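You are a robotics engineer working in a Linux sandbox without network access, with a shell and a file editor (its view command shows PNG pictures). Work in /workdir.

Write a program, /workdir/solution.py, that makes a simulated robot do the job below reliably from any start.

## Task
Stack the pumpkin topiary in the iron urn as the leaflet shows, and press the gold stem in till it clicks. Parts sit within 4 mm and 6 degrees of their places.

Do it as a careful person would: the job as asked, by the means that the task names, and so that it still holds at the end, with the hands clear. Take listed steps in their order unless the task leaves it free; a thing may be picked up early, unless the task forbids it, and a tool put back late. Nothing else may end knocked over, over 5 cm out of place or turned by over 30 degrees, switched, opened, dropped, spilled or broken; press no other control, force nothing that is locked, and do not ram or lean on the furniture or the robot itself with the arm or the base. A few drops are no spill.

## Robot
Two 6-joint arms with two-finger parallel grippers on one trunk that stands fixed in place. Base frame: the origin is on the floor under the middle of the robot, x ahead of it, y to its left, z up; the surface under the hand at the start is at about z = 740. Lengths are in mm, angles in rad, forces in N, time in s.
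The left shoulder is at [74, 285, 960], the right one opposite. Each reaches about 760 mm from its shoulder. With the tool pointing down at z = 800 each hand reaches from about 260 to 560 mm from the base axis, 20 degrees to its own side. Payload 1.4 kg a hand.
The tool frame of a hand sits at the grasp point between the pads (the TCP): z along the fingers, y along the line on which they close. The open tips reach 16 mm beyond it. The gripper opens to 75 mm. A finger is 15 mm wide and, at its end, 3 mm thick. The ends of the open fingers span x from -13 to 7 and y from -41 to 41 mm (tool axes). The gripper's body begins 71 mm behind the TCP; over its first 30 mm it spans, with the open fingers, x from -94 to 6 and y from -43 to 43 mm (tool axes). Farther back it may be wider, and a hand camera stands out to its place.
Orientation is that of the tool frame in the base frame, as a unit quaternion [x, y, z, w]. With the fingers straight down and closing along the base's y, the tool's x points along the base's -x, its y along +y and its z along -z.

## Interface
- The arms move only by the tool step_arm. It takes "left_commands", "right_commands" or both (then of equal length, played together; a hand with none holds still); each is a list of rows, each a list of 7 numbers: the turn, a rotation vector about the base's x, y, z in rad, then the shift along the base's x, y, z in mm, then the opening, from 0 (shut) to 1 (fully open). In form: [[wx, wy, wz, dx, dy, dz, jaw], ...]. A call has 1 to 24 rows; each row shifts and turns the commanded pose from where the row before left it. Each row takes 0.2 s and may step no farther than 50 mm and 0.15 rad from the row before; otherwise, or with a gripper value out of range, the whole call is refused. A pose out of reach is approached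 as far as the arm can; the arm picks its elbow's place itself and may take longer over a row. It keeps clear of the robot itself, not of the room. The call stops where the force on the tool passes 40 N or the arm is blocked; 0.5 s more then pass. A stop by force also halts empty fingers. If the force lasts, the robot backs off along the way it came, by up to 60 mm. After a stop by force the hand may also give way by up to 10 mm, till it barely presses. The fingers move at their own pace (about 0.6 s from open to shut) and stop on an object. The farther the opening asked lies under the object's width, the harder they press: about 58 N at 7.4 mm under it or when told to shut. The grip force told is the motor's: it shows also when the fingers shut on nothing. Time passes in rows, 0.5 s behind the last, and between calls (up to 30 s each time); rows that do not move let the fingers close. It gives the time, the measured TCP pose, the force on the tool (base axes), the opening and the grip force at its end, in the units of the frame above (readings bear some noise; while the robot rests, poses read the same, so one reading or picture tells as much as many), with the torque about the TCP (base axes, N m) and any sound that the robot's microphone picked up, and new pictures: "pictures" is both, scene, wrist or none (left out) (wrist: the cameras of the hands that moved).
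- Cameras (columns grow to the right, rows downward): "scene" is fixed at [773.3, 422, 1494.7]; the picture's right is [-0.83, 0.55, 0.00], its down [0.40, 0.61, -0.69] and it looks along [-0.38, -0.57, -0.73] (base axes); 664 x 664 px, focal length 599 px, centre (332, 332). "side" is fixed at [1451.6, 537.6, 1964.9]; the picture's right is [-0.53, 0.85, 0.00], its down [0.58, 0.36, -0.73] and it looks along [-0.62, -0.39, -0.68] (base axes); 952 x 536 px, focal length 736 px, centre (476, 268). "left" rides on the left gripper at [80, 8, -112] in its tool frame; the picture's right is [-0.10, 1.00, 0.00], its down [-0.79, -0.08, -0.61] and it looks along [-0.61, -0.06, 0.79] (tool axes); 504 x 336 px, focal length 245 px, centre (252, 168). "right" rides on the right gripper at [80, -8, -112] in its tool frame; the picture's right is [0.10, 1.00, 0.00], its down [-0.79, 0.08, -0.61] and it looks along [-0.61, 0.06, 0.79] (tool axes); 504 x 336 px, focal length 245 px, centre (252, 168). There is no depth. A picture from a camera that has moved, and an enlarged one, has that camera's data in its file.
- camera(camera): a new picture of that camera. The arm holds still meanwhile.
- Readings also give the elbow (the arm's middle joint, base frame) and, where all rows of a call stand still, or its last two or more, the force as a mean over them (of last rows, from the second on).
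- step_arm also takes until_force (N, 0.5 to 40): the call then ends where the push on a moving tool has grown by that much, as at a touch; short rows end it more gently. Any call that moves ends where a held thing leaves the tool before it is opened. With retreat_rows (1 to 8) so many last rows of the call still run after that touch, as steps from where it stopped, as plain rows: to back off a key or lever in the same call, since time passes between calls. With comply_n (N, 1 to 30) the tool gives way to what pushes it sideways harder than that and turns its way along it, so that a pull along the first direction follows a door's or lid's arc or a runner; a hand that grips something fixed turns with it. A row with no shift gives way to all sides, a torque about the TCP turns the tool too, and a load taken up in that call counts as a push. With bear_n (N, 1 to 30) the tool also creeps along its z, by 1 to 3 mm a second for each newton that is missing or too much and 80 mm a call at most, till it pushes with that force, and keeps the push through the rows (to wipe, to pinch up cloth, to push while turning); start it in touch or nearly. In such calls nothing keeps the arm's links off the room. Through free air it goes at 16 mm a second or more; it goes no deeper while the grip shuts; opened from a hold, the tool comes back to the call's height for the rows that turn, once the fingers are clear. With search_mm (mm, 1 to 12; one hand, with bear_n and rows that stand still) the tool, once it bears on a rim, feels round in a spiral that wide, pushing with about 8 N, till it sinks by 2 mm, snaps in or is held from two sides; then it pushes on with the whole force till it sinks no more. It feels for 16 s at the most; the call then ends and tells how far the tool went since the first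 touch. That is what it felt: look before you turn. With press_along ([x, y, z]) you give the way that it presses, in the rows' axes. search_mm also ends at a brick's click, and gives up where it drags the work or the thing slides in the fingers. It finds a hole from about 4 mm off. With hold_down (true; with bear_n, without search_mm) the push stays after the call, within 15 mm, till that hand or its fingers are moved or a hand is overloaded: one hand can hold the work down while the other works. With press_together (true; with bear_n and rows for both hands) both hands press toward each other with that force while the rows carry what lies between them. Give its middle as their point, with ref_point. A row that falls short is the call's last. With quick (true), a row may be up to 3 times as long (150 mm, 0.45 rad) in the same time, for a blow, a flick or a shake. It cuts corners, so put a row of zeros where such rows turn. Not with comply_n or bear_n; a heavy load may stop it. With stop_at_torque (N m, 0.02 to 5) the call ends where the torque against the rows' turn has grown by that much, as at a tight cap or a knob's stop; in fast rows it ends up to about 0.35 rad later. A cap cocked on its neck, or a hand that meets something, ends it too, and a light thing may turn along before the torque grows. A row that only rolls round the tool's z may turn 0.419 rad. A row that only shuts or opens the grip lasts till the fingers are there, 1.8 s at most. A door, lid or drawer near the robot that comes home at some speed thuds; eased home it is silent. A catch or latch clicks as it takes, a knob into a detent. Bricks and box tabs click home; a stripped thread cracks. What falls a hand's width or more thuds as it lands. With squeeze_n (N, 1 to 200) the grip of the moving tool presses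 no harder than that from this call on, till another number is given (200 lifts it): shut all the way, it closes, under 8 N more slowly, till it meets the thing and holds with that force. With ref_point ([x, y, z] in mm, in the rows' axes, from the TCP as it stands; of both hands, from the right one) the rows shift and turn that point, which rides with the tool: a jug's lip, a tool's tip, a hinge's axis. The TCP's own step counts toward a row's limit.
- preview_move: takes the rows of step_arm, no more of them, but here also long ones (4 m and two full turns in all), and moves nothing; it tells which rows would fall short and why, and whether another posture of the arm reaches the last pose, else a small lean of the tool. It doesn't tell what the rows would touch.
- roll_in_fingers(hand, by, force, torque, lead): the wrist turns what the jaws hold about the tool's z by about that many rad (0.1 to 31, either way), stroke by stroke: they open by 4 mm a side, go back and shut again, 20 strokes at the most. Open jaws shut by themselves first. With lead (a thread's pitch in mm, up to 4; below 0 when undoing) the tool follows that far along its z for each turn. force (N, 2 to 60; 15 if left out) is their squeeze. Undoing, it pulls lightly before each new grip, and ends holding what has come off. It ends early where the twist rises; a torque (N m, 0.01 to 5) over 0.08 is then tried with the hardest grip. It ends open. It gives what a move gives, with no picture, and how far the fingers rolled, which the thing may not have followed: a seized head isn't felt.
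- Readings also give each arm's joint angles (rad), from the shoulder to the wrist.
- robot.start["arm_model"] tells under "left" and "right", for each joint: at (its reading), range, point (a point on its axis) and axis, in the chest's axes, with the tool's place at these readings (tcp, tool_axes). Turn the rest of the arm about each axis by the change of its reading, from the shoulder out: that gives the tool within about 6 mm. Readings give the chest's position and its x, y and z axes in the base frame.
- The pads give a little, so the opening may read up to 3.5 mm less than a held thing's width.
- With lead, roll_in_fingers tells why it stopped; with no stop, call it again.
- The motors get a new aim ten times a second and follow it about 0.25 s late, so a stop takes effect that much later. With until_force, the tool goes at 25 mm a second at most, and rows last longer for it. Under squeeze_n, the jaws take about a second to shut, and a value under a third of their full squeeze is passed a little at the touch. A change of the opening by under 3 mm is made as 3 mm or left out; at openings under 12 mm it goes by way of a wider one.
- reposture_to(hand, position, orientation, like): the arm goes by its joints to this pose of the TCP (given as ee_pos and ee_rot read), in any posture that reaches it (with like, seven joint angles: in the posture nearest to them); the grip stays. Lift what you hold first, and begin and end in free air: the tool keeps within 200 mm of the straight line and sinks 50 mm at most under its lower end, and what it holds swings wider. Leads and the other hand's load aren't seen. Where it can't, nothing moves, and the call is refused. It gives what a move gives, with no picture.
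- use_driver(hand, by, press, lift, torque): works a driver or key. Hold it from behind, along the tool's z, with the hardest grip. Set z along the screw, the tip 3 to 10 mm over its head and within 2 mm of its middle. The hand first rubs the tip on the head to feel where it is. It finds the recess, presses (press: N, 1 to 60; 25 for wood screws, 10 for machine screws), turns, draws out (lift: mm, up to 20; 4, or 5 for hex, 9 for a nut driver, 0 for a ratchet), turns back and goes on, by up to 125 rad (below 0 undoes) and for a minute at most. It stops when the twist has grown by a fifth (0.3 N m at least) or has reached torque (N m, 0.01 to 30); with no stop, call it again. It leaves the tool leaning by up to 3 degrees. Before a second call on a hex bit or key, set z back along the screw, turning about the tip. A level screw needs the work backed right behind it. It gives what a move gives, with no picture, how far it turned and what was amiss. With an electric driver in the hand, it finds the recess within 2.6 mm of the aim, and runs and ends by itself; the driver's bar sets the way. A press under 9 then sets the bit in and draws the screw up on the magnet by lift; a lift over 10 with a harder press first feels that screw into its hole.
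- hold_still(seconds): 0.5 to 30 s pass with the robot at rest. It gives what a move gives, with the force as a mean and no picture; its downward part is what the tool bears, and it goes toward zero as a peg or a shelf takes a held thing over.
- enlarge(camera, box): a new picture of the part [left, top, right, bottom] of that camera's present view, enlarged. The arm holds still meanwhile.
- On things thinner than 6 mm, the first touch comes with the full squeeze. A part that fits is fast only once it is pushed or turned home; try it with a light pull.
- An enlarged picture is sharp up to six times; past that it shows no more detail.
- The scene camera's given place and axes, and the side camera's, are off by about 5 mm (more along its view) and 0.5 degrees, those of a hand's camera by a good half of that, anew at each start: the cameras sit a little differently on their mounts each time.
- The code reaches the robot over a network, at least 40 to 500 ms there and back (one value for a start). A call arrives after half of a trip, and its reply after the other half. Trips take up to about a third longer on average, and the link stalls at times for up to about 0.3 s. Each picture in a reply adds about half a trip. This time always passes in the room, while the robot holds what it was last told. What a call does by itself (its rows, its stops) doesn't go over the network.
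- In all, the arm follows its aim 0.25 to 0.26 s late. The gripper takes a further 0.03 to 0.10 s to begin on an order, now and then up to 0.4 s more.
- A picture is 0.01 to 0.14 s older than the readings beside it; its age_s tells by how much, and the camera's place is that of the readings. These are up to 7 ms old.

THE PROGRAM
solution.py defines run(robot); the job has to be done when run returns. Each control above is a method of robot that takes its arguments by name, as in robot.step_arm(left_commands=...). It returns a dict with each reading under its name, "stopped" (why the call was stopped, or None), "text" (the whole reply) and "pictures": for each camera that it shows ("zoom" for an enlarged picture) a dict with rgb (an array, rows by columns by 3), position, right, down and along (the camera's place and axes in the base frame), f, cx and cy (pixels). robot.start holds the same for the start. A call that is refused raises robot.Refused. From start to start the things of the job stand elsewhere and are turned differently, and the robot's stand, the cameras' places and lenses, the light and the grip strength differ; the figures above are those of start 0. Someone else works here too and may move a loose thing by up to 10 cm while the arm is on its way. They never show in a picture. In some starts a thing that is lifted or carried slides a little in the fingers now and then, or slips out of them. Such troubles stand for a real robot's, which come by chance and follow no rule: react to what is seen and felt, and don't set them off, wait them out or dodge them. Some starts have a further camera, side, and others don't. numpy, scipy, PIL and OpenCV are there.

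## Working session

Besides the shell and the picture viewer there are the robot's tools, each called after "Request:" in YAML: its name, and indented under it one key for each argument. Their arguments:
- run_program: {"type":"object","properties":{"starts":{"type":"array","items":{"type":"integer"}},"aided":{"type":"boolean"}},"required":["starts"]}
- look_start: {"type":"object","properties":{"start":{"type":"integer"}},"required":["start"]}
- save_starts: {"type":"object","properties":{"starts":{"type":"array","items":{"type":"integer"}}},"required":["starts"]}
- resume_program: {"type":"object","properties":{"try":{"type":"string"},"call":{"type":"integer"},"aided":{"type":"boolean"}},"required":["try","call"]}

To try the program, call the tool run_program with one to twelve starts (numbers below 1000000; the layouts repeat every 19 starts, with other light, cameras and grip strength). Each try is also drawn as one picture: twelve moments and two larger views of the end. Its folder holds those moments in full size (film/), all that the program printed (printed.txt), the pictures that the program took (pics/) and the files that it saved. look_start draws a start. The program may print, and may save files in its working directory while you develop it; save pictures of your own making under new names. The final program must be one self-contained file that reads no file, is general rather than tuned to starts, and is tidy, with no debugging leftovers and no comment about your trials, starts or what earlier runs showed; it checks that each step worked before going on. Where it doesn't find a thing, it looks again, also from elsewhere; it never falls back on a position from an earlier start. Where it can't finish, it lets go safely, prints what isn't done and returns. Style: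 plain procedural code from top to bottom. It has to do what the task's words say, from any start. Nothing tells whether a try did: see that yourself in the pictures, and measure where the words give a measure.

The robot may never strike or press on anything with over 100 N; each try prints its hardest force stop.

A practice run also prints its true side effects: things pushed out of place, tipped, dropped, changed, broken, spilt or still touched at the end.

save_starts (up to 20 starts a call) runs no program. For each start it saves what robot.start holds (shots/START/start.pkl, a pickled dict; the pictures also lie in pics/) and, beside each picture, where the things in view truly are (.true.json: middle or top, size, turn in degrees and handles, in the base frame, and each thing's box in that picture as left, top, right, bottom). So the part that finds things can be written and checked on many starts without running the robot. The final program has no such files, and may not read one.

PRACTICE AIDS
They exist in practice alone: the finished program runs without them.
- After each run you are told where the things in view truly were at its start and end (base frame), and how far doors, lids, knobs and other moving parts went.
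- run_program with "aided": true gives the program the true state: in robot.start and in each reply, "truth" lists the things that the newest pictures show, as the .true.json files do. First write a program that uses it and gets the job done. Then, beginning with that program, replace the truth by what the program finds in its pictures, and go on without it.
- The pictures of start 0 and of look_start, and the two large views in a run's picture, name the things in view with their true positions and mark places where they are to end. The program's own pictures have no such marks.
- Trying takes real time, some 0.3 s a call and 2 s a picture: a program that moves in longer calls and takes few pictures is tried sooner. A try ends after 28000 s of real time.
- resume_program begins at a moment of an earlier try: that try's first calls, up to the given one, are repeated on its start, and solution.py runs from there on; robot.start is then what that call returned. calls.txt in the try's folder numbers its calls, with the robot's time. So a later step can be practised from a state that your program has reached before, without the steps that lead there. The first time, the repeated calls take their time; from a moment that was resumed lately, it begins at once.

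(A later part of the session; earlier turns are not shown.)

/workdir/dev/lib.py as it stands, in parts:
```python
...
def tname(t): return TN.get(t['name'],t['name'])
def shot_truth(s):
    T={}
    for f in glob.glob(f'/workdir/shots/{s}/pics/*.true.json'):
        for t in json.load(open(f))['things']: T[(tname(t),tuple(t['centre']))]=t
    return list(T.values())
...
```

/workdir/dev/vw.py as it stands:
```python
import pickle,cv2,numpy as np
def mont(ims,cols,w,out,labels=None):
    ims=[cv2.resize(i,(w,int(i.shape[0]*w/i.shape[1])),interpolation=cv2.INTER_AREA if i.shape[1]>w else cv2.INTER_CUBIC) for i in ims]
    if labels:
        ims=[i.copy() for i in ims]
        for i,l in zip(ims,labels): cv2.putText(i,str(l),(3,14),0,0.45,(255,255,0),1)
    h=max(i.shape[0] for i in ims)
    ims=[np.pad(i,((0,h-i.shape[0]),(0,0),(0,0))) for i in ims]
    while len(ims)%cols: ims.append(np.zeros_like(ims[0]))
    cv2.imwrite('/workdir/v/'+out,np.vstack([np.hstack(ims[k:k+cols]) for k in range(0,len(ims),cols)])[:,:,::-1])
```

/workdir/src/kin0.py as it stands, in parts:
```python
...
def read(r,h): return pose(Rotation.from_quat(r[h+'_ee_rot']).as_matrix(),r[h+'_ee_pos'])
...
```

```bash
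cd /workdir; cat dev/hooks.py dev/rp.py dev/p1.py dev/sum.py; cat /tmp/b3.py /tmp/c3.py; nproc
```

```text
# ================= development hooks =================
import pickle, time, functools, traceback
np.set_printoptions(precision=2, suppress=True, linewidth=220)
OUT = open('out.txt', 'w'); STATES = []; DEPTH = [0]; CALLS = [0]; TRUTH = {}
def say(*a): print('%6.1f' % now.get('time', 0), '  ' * DEPTH[0], *a, file=OUT, flush=True)
def brief(x):
    if isinstance(x, np.ndarray):
        if x.shape == (4, 4): return 'P%s/%.0f/%.0f' % (x[:3, 3].round(1), np.degrees(lean(x)), np.degrees(heading(x)))
        return str(x) if x.size < 8 else 'arr%s' % (x.shape,)
    if isinstance(x, (tuple, list)): return '(' + ', '.join(brief(y) for y in x[:10]) + ')'
    if isinstance(x, set): return '{' + ','.join(sorted(n[:3] + n.split()[-1][:1] for n in x)) + '}'
    if isinstance(x, dict): return x.get('camera') or str(list(x.values()))[:40]
    if isinstance(x, float): return '%.2f' % x
    return str(x)
def trace(fn, enter=False, extra=None, skip=lambda r: False):
    f = globals()[fn]
    def g(*a, **k):
        if enter: say('>', fn, *[brief(x) for x in a]); DEPTH[0] += 1
        t = time.process_time()
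        try: r = f(*a, **k)
        finally: DEPTH[0] -= enter
        if not skip(r): say('<' if enter else '-', fn, *([] if enter else [brief(x) for x in a]), '=', brief(r), extra(*a) if extra else '', '[%.1fs]' % (time.process_time() - t) if time.process_time() - t > 2 else '')
        return r
    globals()[fn] = g
TN = {'iron topiary urn': 'urn', 'red leaf collar': 'red collar', 'yellow leaf collar': 'yellow collar', 'brown leaf collar': 'brown collar', 'large orange stacking pumpkin': 'orange pumpkin', 'medium white stacking pumpkin': 'white pumpkin', 'small green stacking pumpkin': 'green pumpkin', 'topiary leaflet': 'leaflet'}
def middle(n):
    P = MESHES[n]['points']; c = (P.min(0) + P.max(0)) / 2 if kind(n) != 'stem' else np.array([2, 0, 13.3])
    return carry(where(n), [c])[0]
def err(n):
    if n not in found(): return '--'
    T = now.get('truth') or []; T = T['things'] if isinstance(T, dict) else T
    ts = [t for t in T if TN.get(t['name'], t['name']) == ('dowel' if n in DOWELS else n)]
    if not ts: return ''
    t = min(ts, key=lambda t: norm(t['centre'] - middle(n)))
    return 'e%s t%d/%d' % ((middle(n) - t['centre']).round(1), np.degrees(lean(where(n))), t['tilt'])
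_take = take_readings
def take_readings(reply):
    CALLS[0] += 1
    odd = [l for l in reply['text'].split('\n') if not l.startswith(('left_', 'right_', 'chest', 'time', 'left joints', 'right joints', 'truth')) and 'pictures' not in reply or False]
    odd = [l for l in reply['text'].split('\n') if any(w in l for w in ('reach', 'stop', 'sound', 'click', 'thud', 'hear', 'left the')) and not l.startswith('stops so')]
    if odd or reply.get('stopped'): say('!!', CALLS[0], reply.get('stopped'), odd)
    return _take(reply)
_snap = snapshot
def snapshot(camera, box=None):
    p = _snap(camera, box)
    STATES.append(dict(call=CALLS[0], camera=camera, f=p['f'], centre=p['centre'], now={k: v for k, v in now.items() if k not in ('robot', 'pictures', 'text', 'area')}, poses={k: v.copy() for k, v in poses.items()}, parents=dict(parents), errors={k: v.copy() for k, v in errors.items()}, lenses={k: dict(v) for k, v in lenses.items()}, cov=covariance[np.triu_indices(len(covariance))].copy()))
    if 'area' in now: STATES[-1]['area_pts'] = now['area'].points
    say('pic', CALLS[0], camera, box); return p
_fit = fit_outline; FITS = []
def fit_outline(*a):
    r = _fit(*a)
    if r: FITS.append(r)
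    return r
_sight = sight
def sight(picture, name, *a, **k):
    FITS.clear(); r = _sight(picture, name, *a, **k)
    if FITS:
        f = max(FITS, key=lambda f: f['support'])
        say('    ', 'ok ' if r else 'NO ', name, '+' * (len(FITS) > 1), 'sup %.2f col %.2f sur %.1f sh %.2f' % (f['support'], f['colour'], f['surprise'], f['share']), err(name) if name in MESHES else '')
    return r
def hinfo(hand, *a): return 'tcp %s F %s open %.1f' % (where(TOOL[hand])[:3, 3].round(1), now[hand + '_ft_force'], now[hand + '_opening'])
for fn in ('survey', 'add_part', 'pick', 'insert', 'line_up', 'lay_down', 'put_aside', 'find_again', 'search_around'): trace(fn, True)
for fn in ('best_transfer', 'best_detour', 'seek', 'watch', 'choose_front', 'holding'): trace(fn, skip=lambda r, fn=fn: fn == 'holding' and r)
for fn in (): trace(fn)
trace('misfit', extra=lambda n, h: brief(relative(n, 'urn')[0]) + ' ' + err(n))
trace('cross_check'); trace('centre', True); trace('centre_top', True)
trace('travel', extra=hinfo); trace('find_path', skip=lambda r: r is not None and len(r) == 2)
trace('reach', extra=lambda h, t, *a: 'miss %s' % (gap(where(TOOL[h]), t) * [1, 1, 1, 57, 57, 57]).round(1))
SEAT = []
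def off(): return ' off %s' % (gap(SEAT[1], where(SEAT[0])) * [1, 1, 1, 57, 57, 57]).round(1)
_lower = lower
def lower(h, n, s, *a, **k):
    SEAT[:] = n, s
    return _lower(h, n, s, *a, **k)
trace('lower', True, extra=lambda h, n, s, *a: off()); trace('press', True, extra=lambda h, n, s, *a: off()); trace('find_stack', True); trace('find_in_holder', True)
trace('set_jaw', extra=hinfo)
_send = send
def send(hand, steps, **k):
    r = _send(hand, steps, **k)
    if any(f.name in ('lower', 'press') for f in traceback.extract_stack()[-3:]): say(' step', (sum(steps) * [1, 1, 1, 57, 57, 57]).round(1), 'F', now[hand + '_ft_force'], off())
    return r
_run = run
def run(robot):
    if int(abs(robot.start['left_ee_pos'][0]) * 10) % 2: robot.start['pictures'].pop('side', None); say('NOSIDE')
    try: _run(robot)
    except Exception: say(traceback.format_exc()); print(traceback.format_exc()[-600:])
    finally:
        say('errors', {k: np.degrees(v).round(1) for k, v in errors.items()}, 'cpu', time.process_time())
        with open('states.pkl', 'wb') as f: pickle.dump(STATES, f)
"""replay helper: from rp import *; R=Run('010_start2'); p=R.load(748)"""
import sys,pickle,glob,json,numpy as np,cv2
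from PIL import Image
np.set_printoptions(precision=2, suppress=True, linewidth=200)
src="\n\n".join(open(f).read() for f in sorted(glob.glob('/workdir/parts/[0-9]_*.py')))
exec(compile(src,'sol','exec'))
sys.path.insert(0,'/workdir/dev')
from vw import mont
class Fake:
    def camera(s,camera): return {"text":"","pictures":{camera:s.shot}}
    def enlarge(s,camera,box): return {"text":"","pictures":{"zoom":s.shot}}
class Run:
    def __init__(s,run):
        s.run=run; s.S={st['call']:st for st in pickle.load(open(f'/workdir/runs/{run}/states.pkl','rb'))}
    def restore(s,call):
        st=s.S[call]
        for t,k in ((poses,'poses'),(parents,'parents'),(errors,'errors'),(lenses,'lenses')):
            t.clear(); t.update({a:(b.copy() if hasattr(b,'copy') else b) for a,b in st[k].items()})
        covariance[:]=0; covariance[np.triu_indices(len(covariance))]=st['cov']; covariance[:]+=np.triu(covariance,1).T
        now.clear(); now.update(st['now'])
        if len(found())>5: now['area']=ConvexHull([where(n)[:2,3] for n in found()]) if 'area_pts' not in st else ConvexHull(st['area_pts'])
    def pic(s,call,restore=True):
        st=s.S[call]
        if restore: s.restore(call)
        else: take_readings({"text":""}|{k:v for k,v in st['now'].items() if k.startswith(('left_','right_','time','truth'))})
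        f=sorted([x for x in glob.glob(f'/workdir/runs/{s.run}/pics/*.png') if '/000_' not in x],key=lambda x:int(x.split('/')[-1].split('_')[0]))[sorted(s.S).index(call)]
        rgb=np.array(Image.open(f).convert('RGB')); r=Fake(); r.shot=dict(rgb=rgb,f=st['f'],cx=st['centre'][0],cy=st['centre'][1]); now['robot']=r
        p=snapshot(st['camera']); p['rgb']=rgb; return p
def draw(p,names=None,k=1):
    im=cv2.resize(p['rgb'],None,fx=k,fy=k,interpolation=cv2.INTER_CUBIC); b=scenery(p['camera'])
    for n in names or found():
        e=relative(n,p['camera'])[0]; l=outline(p,n,e,b)
        if l:
            for u,v in project(p,carry(e,l['points']))*k: cv2.circle(im,(int(u),int(v)),0,(0,255,255),-1)
    return im
TN = {'iron topiary urn': 'urn', 'red leaf collar': 'red collar', 'yellow leaf collar': 'yellow collar', 'brown leaf collar': 'brown collar', 'large orange stacking pumpkin': 'orange pumpkin', 'medium white stacking pumpkin': 'white pumpkin', 'small green stacking pumpkin': 'green pumpkin', 'topiary leaflet': 'leaflet'}
def middle(n):
    P = MESHES[n]['points']; c = (P.min(0) + P.max(0)) / 2 if kind(n) != 'stem' else np.array([2, 0, 13.3])
    return carry(where(n), [c])[0]
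def err(n):
    T = now.get('truth') or []; T = T['things'] if isinstance(T, dict) else T
    ts = [t for t in T if TN.get(t['name'], t['name']) == ('dowel' if n in DOWELS else n)]
    if not ts or n not in found(): return ''
    t = min(ts, key=lambda t: norm(t['centre'] - middle(n)))
    return 'e%s t%d/%d' % ((middle(n) - t['centre']).round(1), np.degrees(lean(where(n))), t['tilt'])
VERB=[True]
_bf=best_fit
def best_fit(p,name,g,slack,b):
    f=_bf(p,name,g,slack,b)
    if f and VERB[0] in (True,name): print('     fit',name,'slack' if slack.any() else 'tight','sup %.2f col %.2f sur %.1f sh %.2f'%(f['support'],f['colour'],f['surprise'],f['share']))
    return f
exec(open('/workdir/dev/lib.py').read())
places=leaflet_places()
def setup(s,side=1):
    R=Fake(load_start(s));begin(R);pic=snapshot('scene');ev=leaflet_evidence(pic,places)
    assume('leaflet',places[ev.argmax()],None,doubt(1,1,1,1));d=0
    for t in shot_truth(s):
        n=tname(t);T=shift(*t['centre'][:2],t['foot_top_z'][0])@spin(Z,t['yaw']*DEG)
        if n=='dowel': n=DOWELS[d];d+=1
        if n=='gold stem': T=shift(*t['centre'][:2],740)@spin(Z,(t['yaw']+8)*DEG)@attitudes(n)[0][0]
        if n!='leaflet': assume(n,T,None,doubt(1,1,1,1))
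    now['failed']={}
    now["area"] = ConvexHull([where(name)[:2, 3] for name in found()])
def setq(h,q):
    T=shoulder(h)@link_frames(q)[6];now[h+'_ee_pos']=T[:3,3];now[h+'_ee_rot']=Rotation.from_matrix(T[:3,:3]).as_quat()
    a=q*(-SIDE[h],1,1,1,SIDE[h],SIDE[h])+(0,0,0,0,np.pi/2,0);now[h+'_joint angles']=[a[0],a[1],0,*a[2:]]
PATHS=[]
def travel(h,q):
    p=find_path(h,q,True);PATHS.append(len(p) if p else 0)
    if p: setq(h,q)
    else:
        balls=np.r_[arm_balls(h,now[h+'_opening']),load_balls(h)];J=np.linspace(read_joints(h),q,12);c,r=clearances(h,J,balls,surroundings(h))
        print('\n',h,J[0],J[-1]);[print(r[i].min().round(),balls[r[i].argmin()],c[i,r[i].argmin()].round()) for i in range(12)]
    return bool(p)
if __name__=='__main__':
  for s in map(int,sys.argv[1:]):
    setup(s);out=[];t0=time.time();PATHS.clear()
    ok=[rest(h) for h in SIDE];print(s,ok,where('urn')[:2,3],[where(h)[:3,3].round() for h in SIDE],end='')
    choose_front()
    for n,z in STACK:
        if n=='dowel': n=handiest_dowel(z)
        o=n[:3]
        for k in range(3):
            c,h,g,spot=best_plan(n,place_of(z),entry_of(n,z))
            o+=' %s%.1f/%d'%(h[0],c,np.degrees(np.arccos(-g[2,2]))) if h and c<99 else ' ----'
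            if not c<99: break
            a=move_arm(h,shift(0,0,hover_height(n))@where(n)@g);assume(n,inv(g),TOOL[h],doubt(1,1,1,1))
            e=entry_of(n,z) if spot is None else 16
            seat=spot if spot is not None else placing_costs(h,n,g[None],seats_at(n,place_of(z),True),e,obstacles(n))[1][0]
            b=move_arm(h,shift(0,0,e+14)@seat@g);assume(n,seat,None,doubt(1,1,1,1));setq(h,joints_for(h,way_out(seat@g,hover_height(n))))
            if spot is None: hand_over(n,'urn')
            c=rest(h);o+='' if a and b and c else ' PATH%d%d%d'%(a,b,c)
            if spot is None: break
        assume(n,shift(0,0,z),'urn',doubt(1,1,1,1));out.append(o)
    print('  %.0fs'%(time.time()-t0),' | '.join(out),''.join(map(str,PATHS)),flush=True)
import re,glob,sys
for f in sorted(glob.glob('/workdir/runs/%s*/out.txt'%sys.argv[1])):
    o=[];last=''
    for l in open(f):
        w=l.split()
        if not w: continue
        t=w[0].split('.')[0]
        if '> add_part' in l: o.append('\n  '*0+'|'+w[3][:3])
        elif re.search(r'< (pick|insert|lay_down|find_again|find_stack|add_part) = False',l): o.append('%s!%s'%(w[2],t))
        elif '< line_up = None' in l: o.append('line!'+t)
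        elif re.search(r'> (lay_down|put_aside|find_again|find_stack)',l): o.append(w[2]+'@'+t)
        elif '> lower' in l:
            if last=='lower': o.append('again@'+t)
            last='lower'
        elif '< insert' in l or '< lay_down' in l: last=''
        elif '!!' in l and 'snap' not in l: o.append('<%s@%s>'%('reach' if 'out of reach' in l else 'blocked' if 'blocked' in l else 'thud' if 'thud' in l else l[20:70].strip(),t))
        elif '- misfit' in l and float(re.search(r'= (\S+)',l)[1])>0.6: o.append('misfit%s@%s'%(re.search(r'= (\S+)',l)[1],t))
        elif '- holding' in l and o and not o[-1].startswith('lost'): o.append('lost@'+t)
        elif 'Traceback' in l: o.append('CRASH')
        if '< insert' in l or '< lay_down' in l: last=''
    s=' '.join(o); print(f.split('/')[3][4:],s[:int(sys.argv[2]) if len(sys.argv)>2 else 420])
exec(open('/workdir/dev/p1.py').read().split("if __name__")[0])
setup(0); [rest(h) for h in SIDE]
for m,z in STACK[:6]:
    if m!='dowel': assume(m,shift(0,0,z),'urn',doubt(1,1,1,1))
name=[d for d in DOWELS if where(d)[0,3]<180][0]; 
for d in DOWELS:
    if d!=name: del poses[d]
T=where(name).copy()
for dx in (0,-4,-8):
  poses[name]=shift(dx)@T
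  for hand in SIDE:
    tools,costs=grasps(hand,name); st=pick_stations(name,where(name)@tools); rough=station_costs(hand,name,st); ok=np.isfinite(rough)
    if not ok.any(): print(hand,'none'); continue
    b=arm_balls(hand,open_width(name)); R=np.array([clearances(hand,joints_for(hand,s[ok]),b,obstacles(name))[1] for s in st]); m=R.min((0,2))
    print(dx,hand,ok.sum(),(m>0.4).sum())
    for i in np.argsort(-m)[:3]:
        k,j=np.unravel_index(R[:,i].argmin(),R[:,i].shape); g=(where(name)@tools[ok][i])
        print('    ',m[i].round(1),'station',k,b[j],'z',g[:3,2],'x',g[:3,0],joints_for(hand,g),rough[ok][i].round(1))
exec(open('/workdir/dev/rp.py').read())
R=Run('014_start48'); c=[c for c,s in R.S.items() if s['now']['time']<=651][-1]; R.restore(c)
name='gold stem'; around=obstacles(name); print(where(name), err(name), heading(where('urn'))/DEG, {k:np.degrees(v).round(1) for k,v in errors.items()})
for hand in SIDE:
    tools,costs=grasps(hand,name)
    rough=costs+station_costs(hand,name,pick_stations(name,where(name)@tools)); ok=np.isfinite(rough)
    full=costs[ok]+station_costs(hand,name,pick_stations(name,where(name)@tools[ok]),around) if ok.any() else np.array([np.inf])
    print(hand,len(tools),ok.sum(),np.isfinite(full).sum(),full.min())
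    for lax in (0,1):
        p=costs+placing_costs(hand,name,tools,seats_at(name,place_of(278),lax),10.9,around)[0]; print('  place',lax,np.isfinite(p).sum(),p.min())
    if ok.any():
        st=pick_stations(name,where(name)@tools[ok]); b=arm_balls(hand,open_width(name))
        C=[clearances(hand,joints_for(hand,s),b,around) for s in st]; Rm=np.array([np.minimum(r,c[...,2]-b[:,4]-TABLE) for c,r in C]); m=Rm.min((0,2))
        for i in np.argsort(-m)[:5]:
            k,j=np.unravel_index(Rm[:,i].argmin(),Rm[:,i].shape); g=st[0][i]
            print('    ',m[i].round(1),'station',k,b[j],'z',g[:3,2],'y',g[:3,1],joints_for(hand,g),rough[ok][i].round(1))
print('neck'); hand='right'; tools,costs=grasps(hand,name); tools=tools[costs<4.9]; costs=costs[costs<4.9]
rough=costs+station_costs(hand,name,pick_stations(name,where(name)@tools)); ok=np.isfinite(rough); print(ok.sum())
st=pick_stations(name,where(name)@tools[ok]); b=arm_balls(hand,open_width(name))
C=[clearances(hand,joints_for(hand,s),b,around) for s in st]; Rm=np.array([np.minimum(r,c[...,2]-b[:,4]-TABLE) for c,r in C]); m=Rm.min((0,2))
for i in np.argsort(-m)[:5]:
    k,j=np.unravel_index(Rm[:,i].argmin(),Rm[:,i].shape); g=st[0][i]
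    print('    ',m[i].round(1),'station',k,b[j],C[k][0][i,j],'z',g[:3,2],'y',g[:3,1],joints_for(hand,g),rough[ok][i].round(1))
print(attitudes(name)[0][0],attitudes(name)[1][0])
for c in sorted(R.S)[3::12]:
    R.restore(c)
    if name in found(): print(c,where(name)[2],err(name))
2
```

View /workdir/start0/pics/000_scene.png

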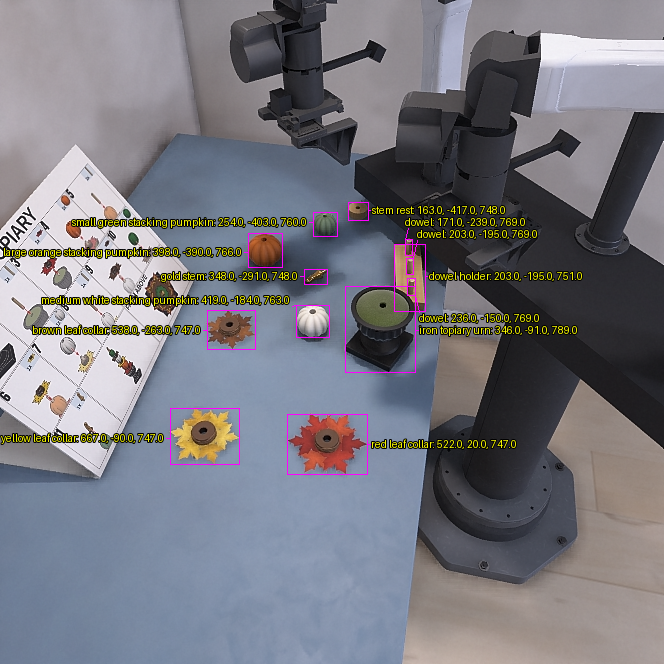

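```bash
cd /workdir; python - <<'P'
exec(open('/workdir/dev/lib.py').read())
for s in range(0,38):
    T=shot_truth(s)
    d=[(np.round(t['centre'][:2]).astype(int).tolist()) for t in T if tname(t)=='dowel']
    st=[(np.round(t['centre'][:2]).astype(int).tolist(),t['yaw']) for t in T if tname(t)=='gold stem']
    u=[(np.round(t['centre'][:2]).astype(int).tolist(),t['yaw']) for t in T if tname(t)=='urn']
    mn=min((t['centre'][0],tname(t)) for t in T)
    if s<19 or s==19: print(s,d,st,u,mn)
P
ls runs | tail -30; cat dev/lib.py
```

```text
0 [[236, -150], [203, -195], [171, -239]] [([348, -291], 70.0)] [([346, -91], -66.0)] (163.0, 'stem rest')
1 [[396, -149], [410, -203], [424, -256]] [([565, -29], 161.0)] [([424, 82], 126.0)] (396.0, 'dowel')
2 [[423, -77], [417, -132], [412, -186]] [([455, -299], -163.0)] [([406, 93], 145.0)] (406.0, 'urn')
3 [[394, -146], [394, -201], [394, -256]] [([609, -240], 162.0)] [([632, 3], -2.0)] (394.0, 'dowel')
4 [[333, -25], [342, -80], [350, -134]] [([609, -50], 20.0)] [([317, 115], 155.0)] (287.0, 'green pumpkin')
5 [[386, -92], [384, -147], [382, -202]] [([489, -28], 87.0)] [([334, 111], -118.0)] (334.0, 'urn')
6 [[350, -82], [351, -137], [353, -192]] [([612, -70], 33.0)] [([437, 42], 82.0)] (321.0, 'white pumpkin')
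7 [[390, -115], [406, -167], [422, -220]] [([563, -76], 5.0)] [([469, 87], 150.0)] (269.0, 'green pumpkin')
8 [[324, -91], [334, -145], [344, -199]] [([272, -117], 88.0)] [([352, 31], 104.0)] (272.0, 'gold stem')
9 [[270, -110], [246, -160], [222, -210]] [([492, -59], 167.0)] [([377, 9], 78.0)] (222.0, 'dowel')
10 [[328, -206], [343, -259], [358, -312]] [([616, -162], 170.0)] [([570, 2], -84.0)] (328.0, 'dowel')
11 [[318, -38], [325, -93], [332, -147]] [([672, -234], -137.0)] [([467, 272], 143.0)] (318.0, 'dowel')
12 [[246, -60], [272, -108], [299, -156]] [([388, -2], -89.0)] [([515, 83], 95.0)] (246.0, 'dowel')
13 [[329, -58], [313, -110], [296, -163]] [([367, 103], 159.0)] [([464, 65], 163.0)] (288.0, 'white pumpkin')
14 [[448, -154], [489, -190], [531, -226]] [([637, -17], 145.0)] [([407, 23], -61.0)] (212.0, 'yellow collar')
15 [[364, -89], [365, -144], [367, -199]] [([515, 16], -167.0)] [([640, 107], -144.0)] (364.0, 'dowel')
16 [[417, -135], [404, -189], [392, -243]] [([464, -361], 90.0)] [([481, -14], 121.0)] (392.0, 'dowel')
17 [[309, -139], [294, -191], [280, -244]] [([443, 63], -7.0)] [([559, 27], -79.0)] (274.0, 'white pumpkin')
18 [[322, 6], [320, -49], [318, -104]] [([397, 189], 158.0)] [([483, 184], -82.0)] (318.0, 'dowel')
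19 [[236, -150], [203, -195], [171, -239]] [([348, -291], 70.0)] [([346, -91], -66.0)] (163.0, 'stem rest')
012_start5
012_start7
012_start8
013_start0
013_start1
013_start10
013_start11
013_start14
013_start18
013_start3
013_start4
013_start6
013_start8
014_start38
014_start40
014_start41
014_start43
014_start44
014_start47
014_start48
014_start49
014_start51
014_start53
014_start54
014_start55
015_start55
016_start55
017_start55
018_start55
019_start38
import os
os.environ['OMP_NUM_THREADS']=os.environ['OPENBLAS_NUM_THREADS']='1'
import glob,pickle,json,sys,time
for f in sorted(glob.glob('/workdir/parts/[0-9]_*.py')): exec(compile(open(f).read(),f,'exec'))
np.set_printoptions(precision=2,suppress=True,linewidth=200)
sys.path.insert(0,'/workdir/dev')
from vw import mont
TN={'iron topiary urn':'urn','red leaf collar':'red collar','yellow leaf collar':'yellow collar','brown leaf collar':'brown collar','large orange stacking pumpkin':'orange pumpkin','medium white stacking pumpkin':'white pumpkin','small green stacking pumpkin':'green pumpkin','topiary leaflet':'leaflet'}
def tname(t): return TN.get(t['name'],t['name'])
def shot_truth(s):
    T={}
    for f in glob.glob(f'/workdir/shots/{s}/pics/*.true.json'):
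        for t in json.load(open(f))['things']: T[(tname(t),tuple(t['centre']))]=t
    return list(T.values())
class Fake:
    """replays start pictures; enlarge is an upsampled crop"""
    def __init__(s,start): s.start=start;s.n=0
    def camera(s,camera): s.last=s.start['pictures'][camera];return dict(text='',pictures={camera:s.last})
    def enlarge(s,camera,box):
        p=s.start['pictures'][camera];k=2;l,t,r,b=box;s.n+=1
        s.last=dict(p,rgb=cv2.resize(p['rgb'][t:b,l:r],None,fx=k,fy=k,interpolation=cv2.INTER_CUBIC),f=p['f']*k,cx=(p['cx']-l)*k,cy=(p['cy']-t)*k)
        return dict(text='',pictures={'zoom':s.last})
def overlay(rgb,pic,names=None,k=2):
    im=cv2.resize(rgb,None,fx=k,fy=k,interpolation=cv2.INTER_CUBIC);B=scenery(pic['camera'])
    for n in names or found()+list(TOOL.values()):
        Z_=relative(n,pic['camera'])[0];l=outline(pic,n,Z_,B)
        if l is None: continue
        for p,pa in zip(project(pic,carry(Z_,l['points'])),l['paint']): cv2.circle(im,(int(p[0]*16*k-8),int(p[1]*16*k-8)),14,(0,255,0) if pa else (255,0,255),-1,16,4)
    return im
STARTS=sorted(int(d) for d in os.listdir('/workdir/shots') if d.isdigit())
def load_start(s): return pickle.load(open(f'/workdir/shots/{s}/start.pkl','rb'))
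```

```bash
cd /workdir; ls runs/014_start49; cat runs/014_start49/printed.txt | head; cat dev/lg.sh dev/stem.sh; grep -n "> press" runs/014_start49/out.txt; awk '/> press/{f=1} f' runs/014_start49/out.txt | grep -v step | cut -c1-170 | head -90
```

```text
calls.txt
film
film.png
out.txt
pics
printed.txt
solution.py
states.pkl
Not done: the stem has clicked in, but these sit askew: gold stem
#!/bin/bash
# usage: lg.sh run from to [pattern to drop]
awk -v a=${2:-0} -v b=${3:-99999} '$1+0>=a && $1+0<=b' /workdir/runs/$1/out.txt | grep -vE "${4:- ok  | pic |find_path|watch|best_transfer.*dowel}" | sed 's/  */ /g; s/ pumpkin//g; s/ collar//g' | cut -c1-${5:-175}
#!/bin/bash
dev/lg.sh $1 $(grep "> add_part gold" runs/$1/out.txt | awk '{print $1}') ${2:-9999} "${3:- ok  | pic |find_path|watch| step }" ${4:-160}
917: 658.5      > press left gold stem P[ 470.7  280.  1018.3]/0/143
 658.5      > press left gold stem P[ 470.7  280.  1018.3]/0/143
 665.8        !! 541 stopped in row 1 (left hand): the arm was blocked; the commanded pose is now the measured one ['heard: snap', 'stopped in row 1 (left hand): the arm 
 667.1      < press = None  off [ 1.5  0.2  3.9 -0.8 -1.6  0.5] 
 667.1      > centre_top left
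 667.1        pic 542 left [87, 0, 409, 214]
 667.1             ok  brown collar  sup 0.86 col 1.00 sur 5.7 sh 0.80 e[ 3.5  7.2 -1.1] t1/0
 667.1             NO  green pumpkin + sup 0.38 col 0.49 sur 24.0 sh 0.94 e[ 1.6  7.9 -3.5] t0/3
 667.1             ok  gold stem  sup 0.61 col 0.48 sur 1.0 sh 0.42 e[3.3 8.2 0.8] t0/3
 667.1        pic 543 right [215, 51, 299, 107]
 667.1             ok  brown collar + sup 0.57 col 0.39 sur 4.5 sh 0.68 e[ 2.7  7.5 -0.9] t1/0
 667.1             ok  white pumpkin  sup 0.77 col 0.33 sur 2.0 sh 0.38 e[ 2.4  8.5 -0.7] t1/0
 667.1             ok  green pumpkin + sup 0.82 col 0.68 sur 7.2 sh 1.00 e[ 2.3  7.3 -0.6] t1/3
 667.1             ok  gold stem + sup 0.71 col 0.69 sur 3.7 sh 0.34 e[ 2.5  9.1 -0.5] t1/3
 667.1        pic 544 scene [234, 228, 344, 338]
 667.1             NO  brown collar + sup 0.17 col 0.32 sur 5.1 sh 0.65 e[ 2.7  7.5 -0.9] t1/0
 667.1             ok  white pumpkin + sup 0.59 col 0.44 sur 1.4 sh 0.22 e[ 1.6  8.9 -0.9] t1/0
 667.1             ok  green pumpkin + sup 0.76 col 0.77 sur 3.3 sh 0.80 e[ 1.8  7.6 -0.6] t3/3
 667.1             ok  gold stem  sup 0.68 col 0.71 sur 9.7 sh 0.69 e[ 2.5 10.8 -0.8] t1/3
 667.1        - cross_check left gold stem green pumpkin = [3, 2]  
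 675.4        - reach left P[ 458.3  274.3 1036.4]/94/-116 0.60 = True miss [-0.2  1.  -0.   0.  -0.1  0.3] 
 675.4        pic 554 left [99, 0, 407, 205]
 675.4             ok  brown collar + sup 0.87 col 1.00 sur 6.7 sh 0.82 e[ 2.   8.8 -1.3] t1/2
 675.4             NO  green pumpkin + sup 0.56 col 0.59 sur 29.8 sh 0.93 e[ 0.9 12.4 -4.6] t3/3
 675.4             ok  gold stem + sup 0.56 col 0.39 sur 2.4 sh 0.46 e[ 1.2 11.  -3.7] t3/3
 675.4        pic 555 right [216, 51, 300, 107]
 675.4             ok  brown collar + sup 0.57 col 0.52 sur 8.2 sh 0.70 e[ 3.1  9.3 -0.9] t1/2
 675.4             ok  white pumpkin  sup 0.77 col 0.31 sur 7.5 sh 0.36 e[ 2.2 10.7 -0.5] t2/2
 675.4             NO  green pumpkin + sup 0.81 col 0.67 sur 43.8 sh 0.98 e[ 1.1 12.2 -4.7] t3/3
 675.4             NO  gold stem + sup 0.53 col 0.65 sur 28.1 sh 0.37 e[ 1.2 11.1 -3.4] t3/3
 675.4        pic 556 scene [234, 227, 345, 338]
 675.4             NO  brown collar + sup 0.26 col 0.34 sur 15.3 sh 0.65 e[ 3.   9.4 -0.9] t1/2
 675.4             ok  white pumpkin + sup 0.61 col 0.54 sur 2.0 sh 0.22 e[ 1.3  9.5 -0.3] t2/2
 675.4             NO  green pumpkin + sup 0.76 col 0.76 sur 47.2 sh 0.75 e[ 1.1 12.2 -4.7] t3/3
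 675.4             ok  gold stem + sup 0.71 col 0.85 sur 19.9 sh 0.37 e[ 2.7  8.7 -1.9] t7/3
 675.4        pic 557 side [244, 295, 402, 384]
 675.4             ok  yellow collar  sup 0.90 col 0.78 sur 2.7 sh 0.19 e[ 2.   7.7 -1.5] t0/2
 675.4             NO  brown collar + sup 0.09 col 0.32 sur 5.4 sh 0.45 e[ 2.7  8.8 -0.9] t1/2
 675.4             NO  orange pumpkin + sup 0.40 col 0.44 sur 1.3 sh 0.19 e[ 1.6 10.  -0.3] t5/0
 675.4             NO  white pumpkin + sup 0.36 col 0.25 sur 1.5 sh 0.19 e[ 1.   8.9 -0.3] t2/2
 675.4             ok  green pumpkin  sup 0.71 col 0.76 sur 6.9 sh 0.63 e[ 1.7 10.  -4.9] t3/3
 675.4             ok  gold stem  sup 0.66 col 0.65 sur 10.4 sh 0.76 e[ 0.9  9.8 -0.4] t7/3
 675.4        - cross_check left gold stem green pumpkin = [3, 1]  
 675.4      < centre_top = None  
 678.3      - set_jaw left 25.00 = None tcp [ 458.1  272.4 1038. ] F [-0.9, 0.6, 0.4] open 24.8 
 679.9      - reach left P[ 436.4  262.3 1063.4]/93/-110 3 = True miss [-1.6  0.4 -1.8  0.2  0.3  0.3] 
 679.9    < insert = True  [2.2s]
 679.9    pic 560 left [151, 1, 360, 140]
 679.9         ok  green pumpkin  sup 0.69 col 0.87 sur 11.4 sh 0.46 e[ 2.8  7.1 -1. ] t3/0
 679.9         ok  gold stem + sup 0.54 col 0.84 sur 7.0 sh 0.71 e[1.5 8.5 0.7] t6/0
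 679.9    pic 561 right [209, 57, 293, 113]
 679.9         ok  brown collar + sup 0.70 col 0.32 sur 12.7 sh 0.65 e[ 1.4  7.4 -1.7] t2/0
 679.9         ok  white pumpkin  sup 0.88 col 0.51 sur 3.3 sh 0.25 e[ 1.2  6.8 -0.5] t3/0
 679.9         ok  green pumpkin + sup 0.78 col 0.67 sur 8.7 sh 1.00 e[ 1.3  7.  -1.3] t2/0
 679.9         ok  gold stem + sup 0.68 col 0.86 sur 8.3 sh 0.80 e[1.5 8.6 0.5] t5/0
 679.9    - cross_check left gold stem = [2]  
 679.9    - find_path left [ 0.79 -0.58  1.98  1.13 -1.02 -1.32] True = ([-0.43 -0.26  2.43 -0.46  0.85  0.09], [ 0.03 -0.5   2.17 -0.28  0.59 -0.3 ], [ 0.79 -0.58  1.98 
 689.2    - travel left [ 0.79 -0.58  1.98  1.13 -1.02 -1.32] = True tcp [ 284.3  375.8 1117.5] F [0.4, -1.0, -1.7] open 24.8 
 689.2    - watch left [ 468.84  275.41 1052.07] 190 () = True  
 689.2  < add_part = True  [6.3s]
 689.2  pic 564 scene [175, 242, 410, 478]
 689.2       ok  urn  sup 0.62 col 0.37 sur 2.5 sh 0.66 e[1.6 6.8 0.2] t0/0
 689.2       ok  red collar  sup 0.67 col 0.72 sur 2.0 sh 0.57 e[ 1.7  7.1 -0.8] t0/0
 689.2       ok  yellow collar + sup 0.74 col 0.81 sur 7.5 sh 0.60 e[ 1.4  6.6 -0.8] t0/0
 689.2       NO  brown collar + sup 0.27 col 0.31 sur 1.4 sh 0.67 e[ 1.7  6.8 -1.6] t2/0
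 689.2       ok  orange pumpkin  sup 0.61 col 0.70 sur 10.8 sh 0.58 e[ 0.7  7.7 -0. ] t4/0
 689.2       ok  white pumpkin  sup 0.65 col 0.77 sur 4.9 sh 0.51 e[ 1.2  6.4 -0.6] t3/0
 689.2       ok  green pumpkin  sup 0.76 col 0.84 sur 8.8 sh 0.83 e[ 1.1  6.  -1.3] t2/0
 689.2       ok  gold stem  sup 0.74 col 0.94 sur 8.1 sh 0.87 e[1.2 7.8 0.2] t5/0
 689.2  pic 565 right [179, 0, 429, 167]
 689.2       ok  urn + sup 0.57 col 0.20 sur 3.8 sh 0.17 e[1.7 6.2 0.2] t0/0
 689.2       ok  red collar  sup 0.66 col 0.59 sur 1.0 sh 0.57 e[ 1.7  6.5 -0.8] t0/0
 689.2       ok  yellow collar + sup 0.52 col 0.34 sur 2.0 sh 0.87 e[ 1.4  6.2 -1.1] t0/0
 689.2       ok  orange pumpkin  sup 0.82 col 0.46 sur 2.5 sh 0.67 e[ 0.8  7.2 -0.3] t3/0
 689.2       ok  brown collar  sup 0.61 col 0.14 sur 1.3 sh 0.88 e[ 1.5  6.8 -1.7] t2/0
 689.2       ok  white pumpkin  sup 0.84 col 0.44 sur 1.4 sh 0.74 e[ 1.2  6.2 -0.7] t2/0
 689.2       ok  green pumpkin  sup 0.88 col 0.53 sur 0.9 sh 1.00 e[ 1.   6.  -1.2] t2/0
 689.2       ok  gold stem  sup 0.71 col 0.52 sur 0.9 sh 0.77 e[1.2 7.8 0.2] t5/0
 689.2  pic 566 left [0, 0, 504, 336]
 689.2       ok  brown collar + sup 0.55 col 0.33 sur 0.3 sh 0.50 e[ 1.6  6.9 -1.8] t2/0
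 689.2       ok  green pumpkin  sup 0.80 col 0.70 sur 0.4 sh 0.84 e[ 1.   5.9 -1.2] t2/0
 689.2       ok  gold stem  sup 0.72 col 0.78 sur 4.4 sh 0.74 e[1.2 7.7 0.1] t5/0
 689.2  pic 567 side [234, 297, 452, 419]
 689.2       ok  urn + sup 0.59 col 0.17 sur 7.8 sh 0.55 e[2.6 5.5 0.2] t0/0
 689.2       ok  red collar  sup 0.68 col 0.64 sur 6.1 sh 0.54 e[ 2.5  6.1 -0.7] t0/0
 689.2       ok  yellow collar + sup 0.80 col 0.83 sur 3.0 sh 0.52 e[ 2.2  6.6 -1.2] t0/0
 689.2       NO  brown collar + sup 0.14 col 0.33 sur 1.4 sh 0.69 e[ 2.7  6.3 -1.8] t2/0
 689.2       ok  orange pumpkin + sup 0.56 col 0.52 sur 2.0 sh 0.22 e[ 1.5  6.7 -0.3] t4/0
 689.2       NO  white pumpkin + sup 0.30 col 0.22 sur 2.7 sh 0.28 e[ 2.1  5.4 -0.7] t2/0
 689.2       ok  green pumpkin + sup 0.73 col 0.91 sur 5.3 sh 0.87 e[ 1.5  7.  -1.3] t2/0
 689.2       ok  gold stem + sup 0.66 col 0.90 sur 14.1 sh 1.00 e[ 1.3  7.7 -0.1] t8/0
```

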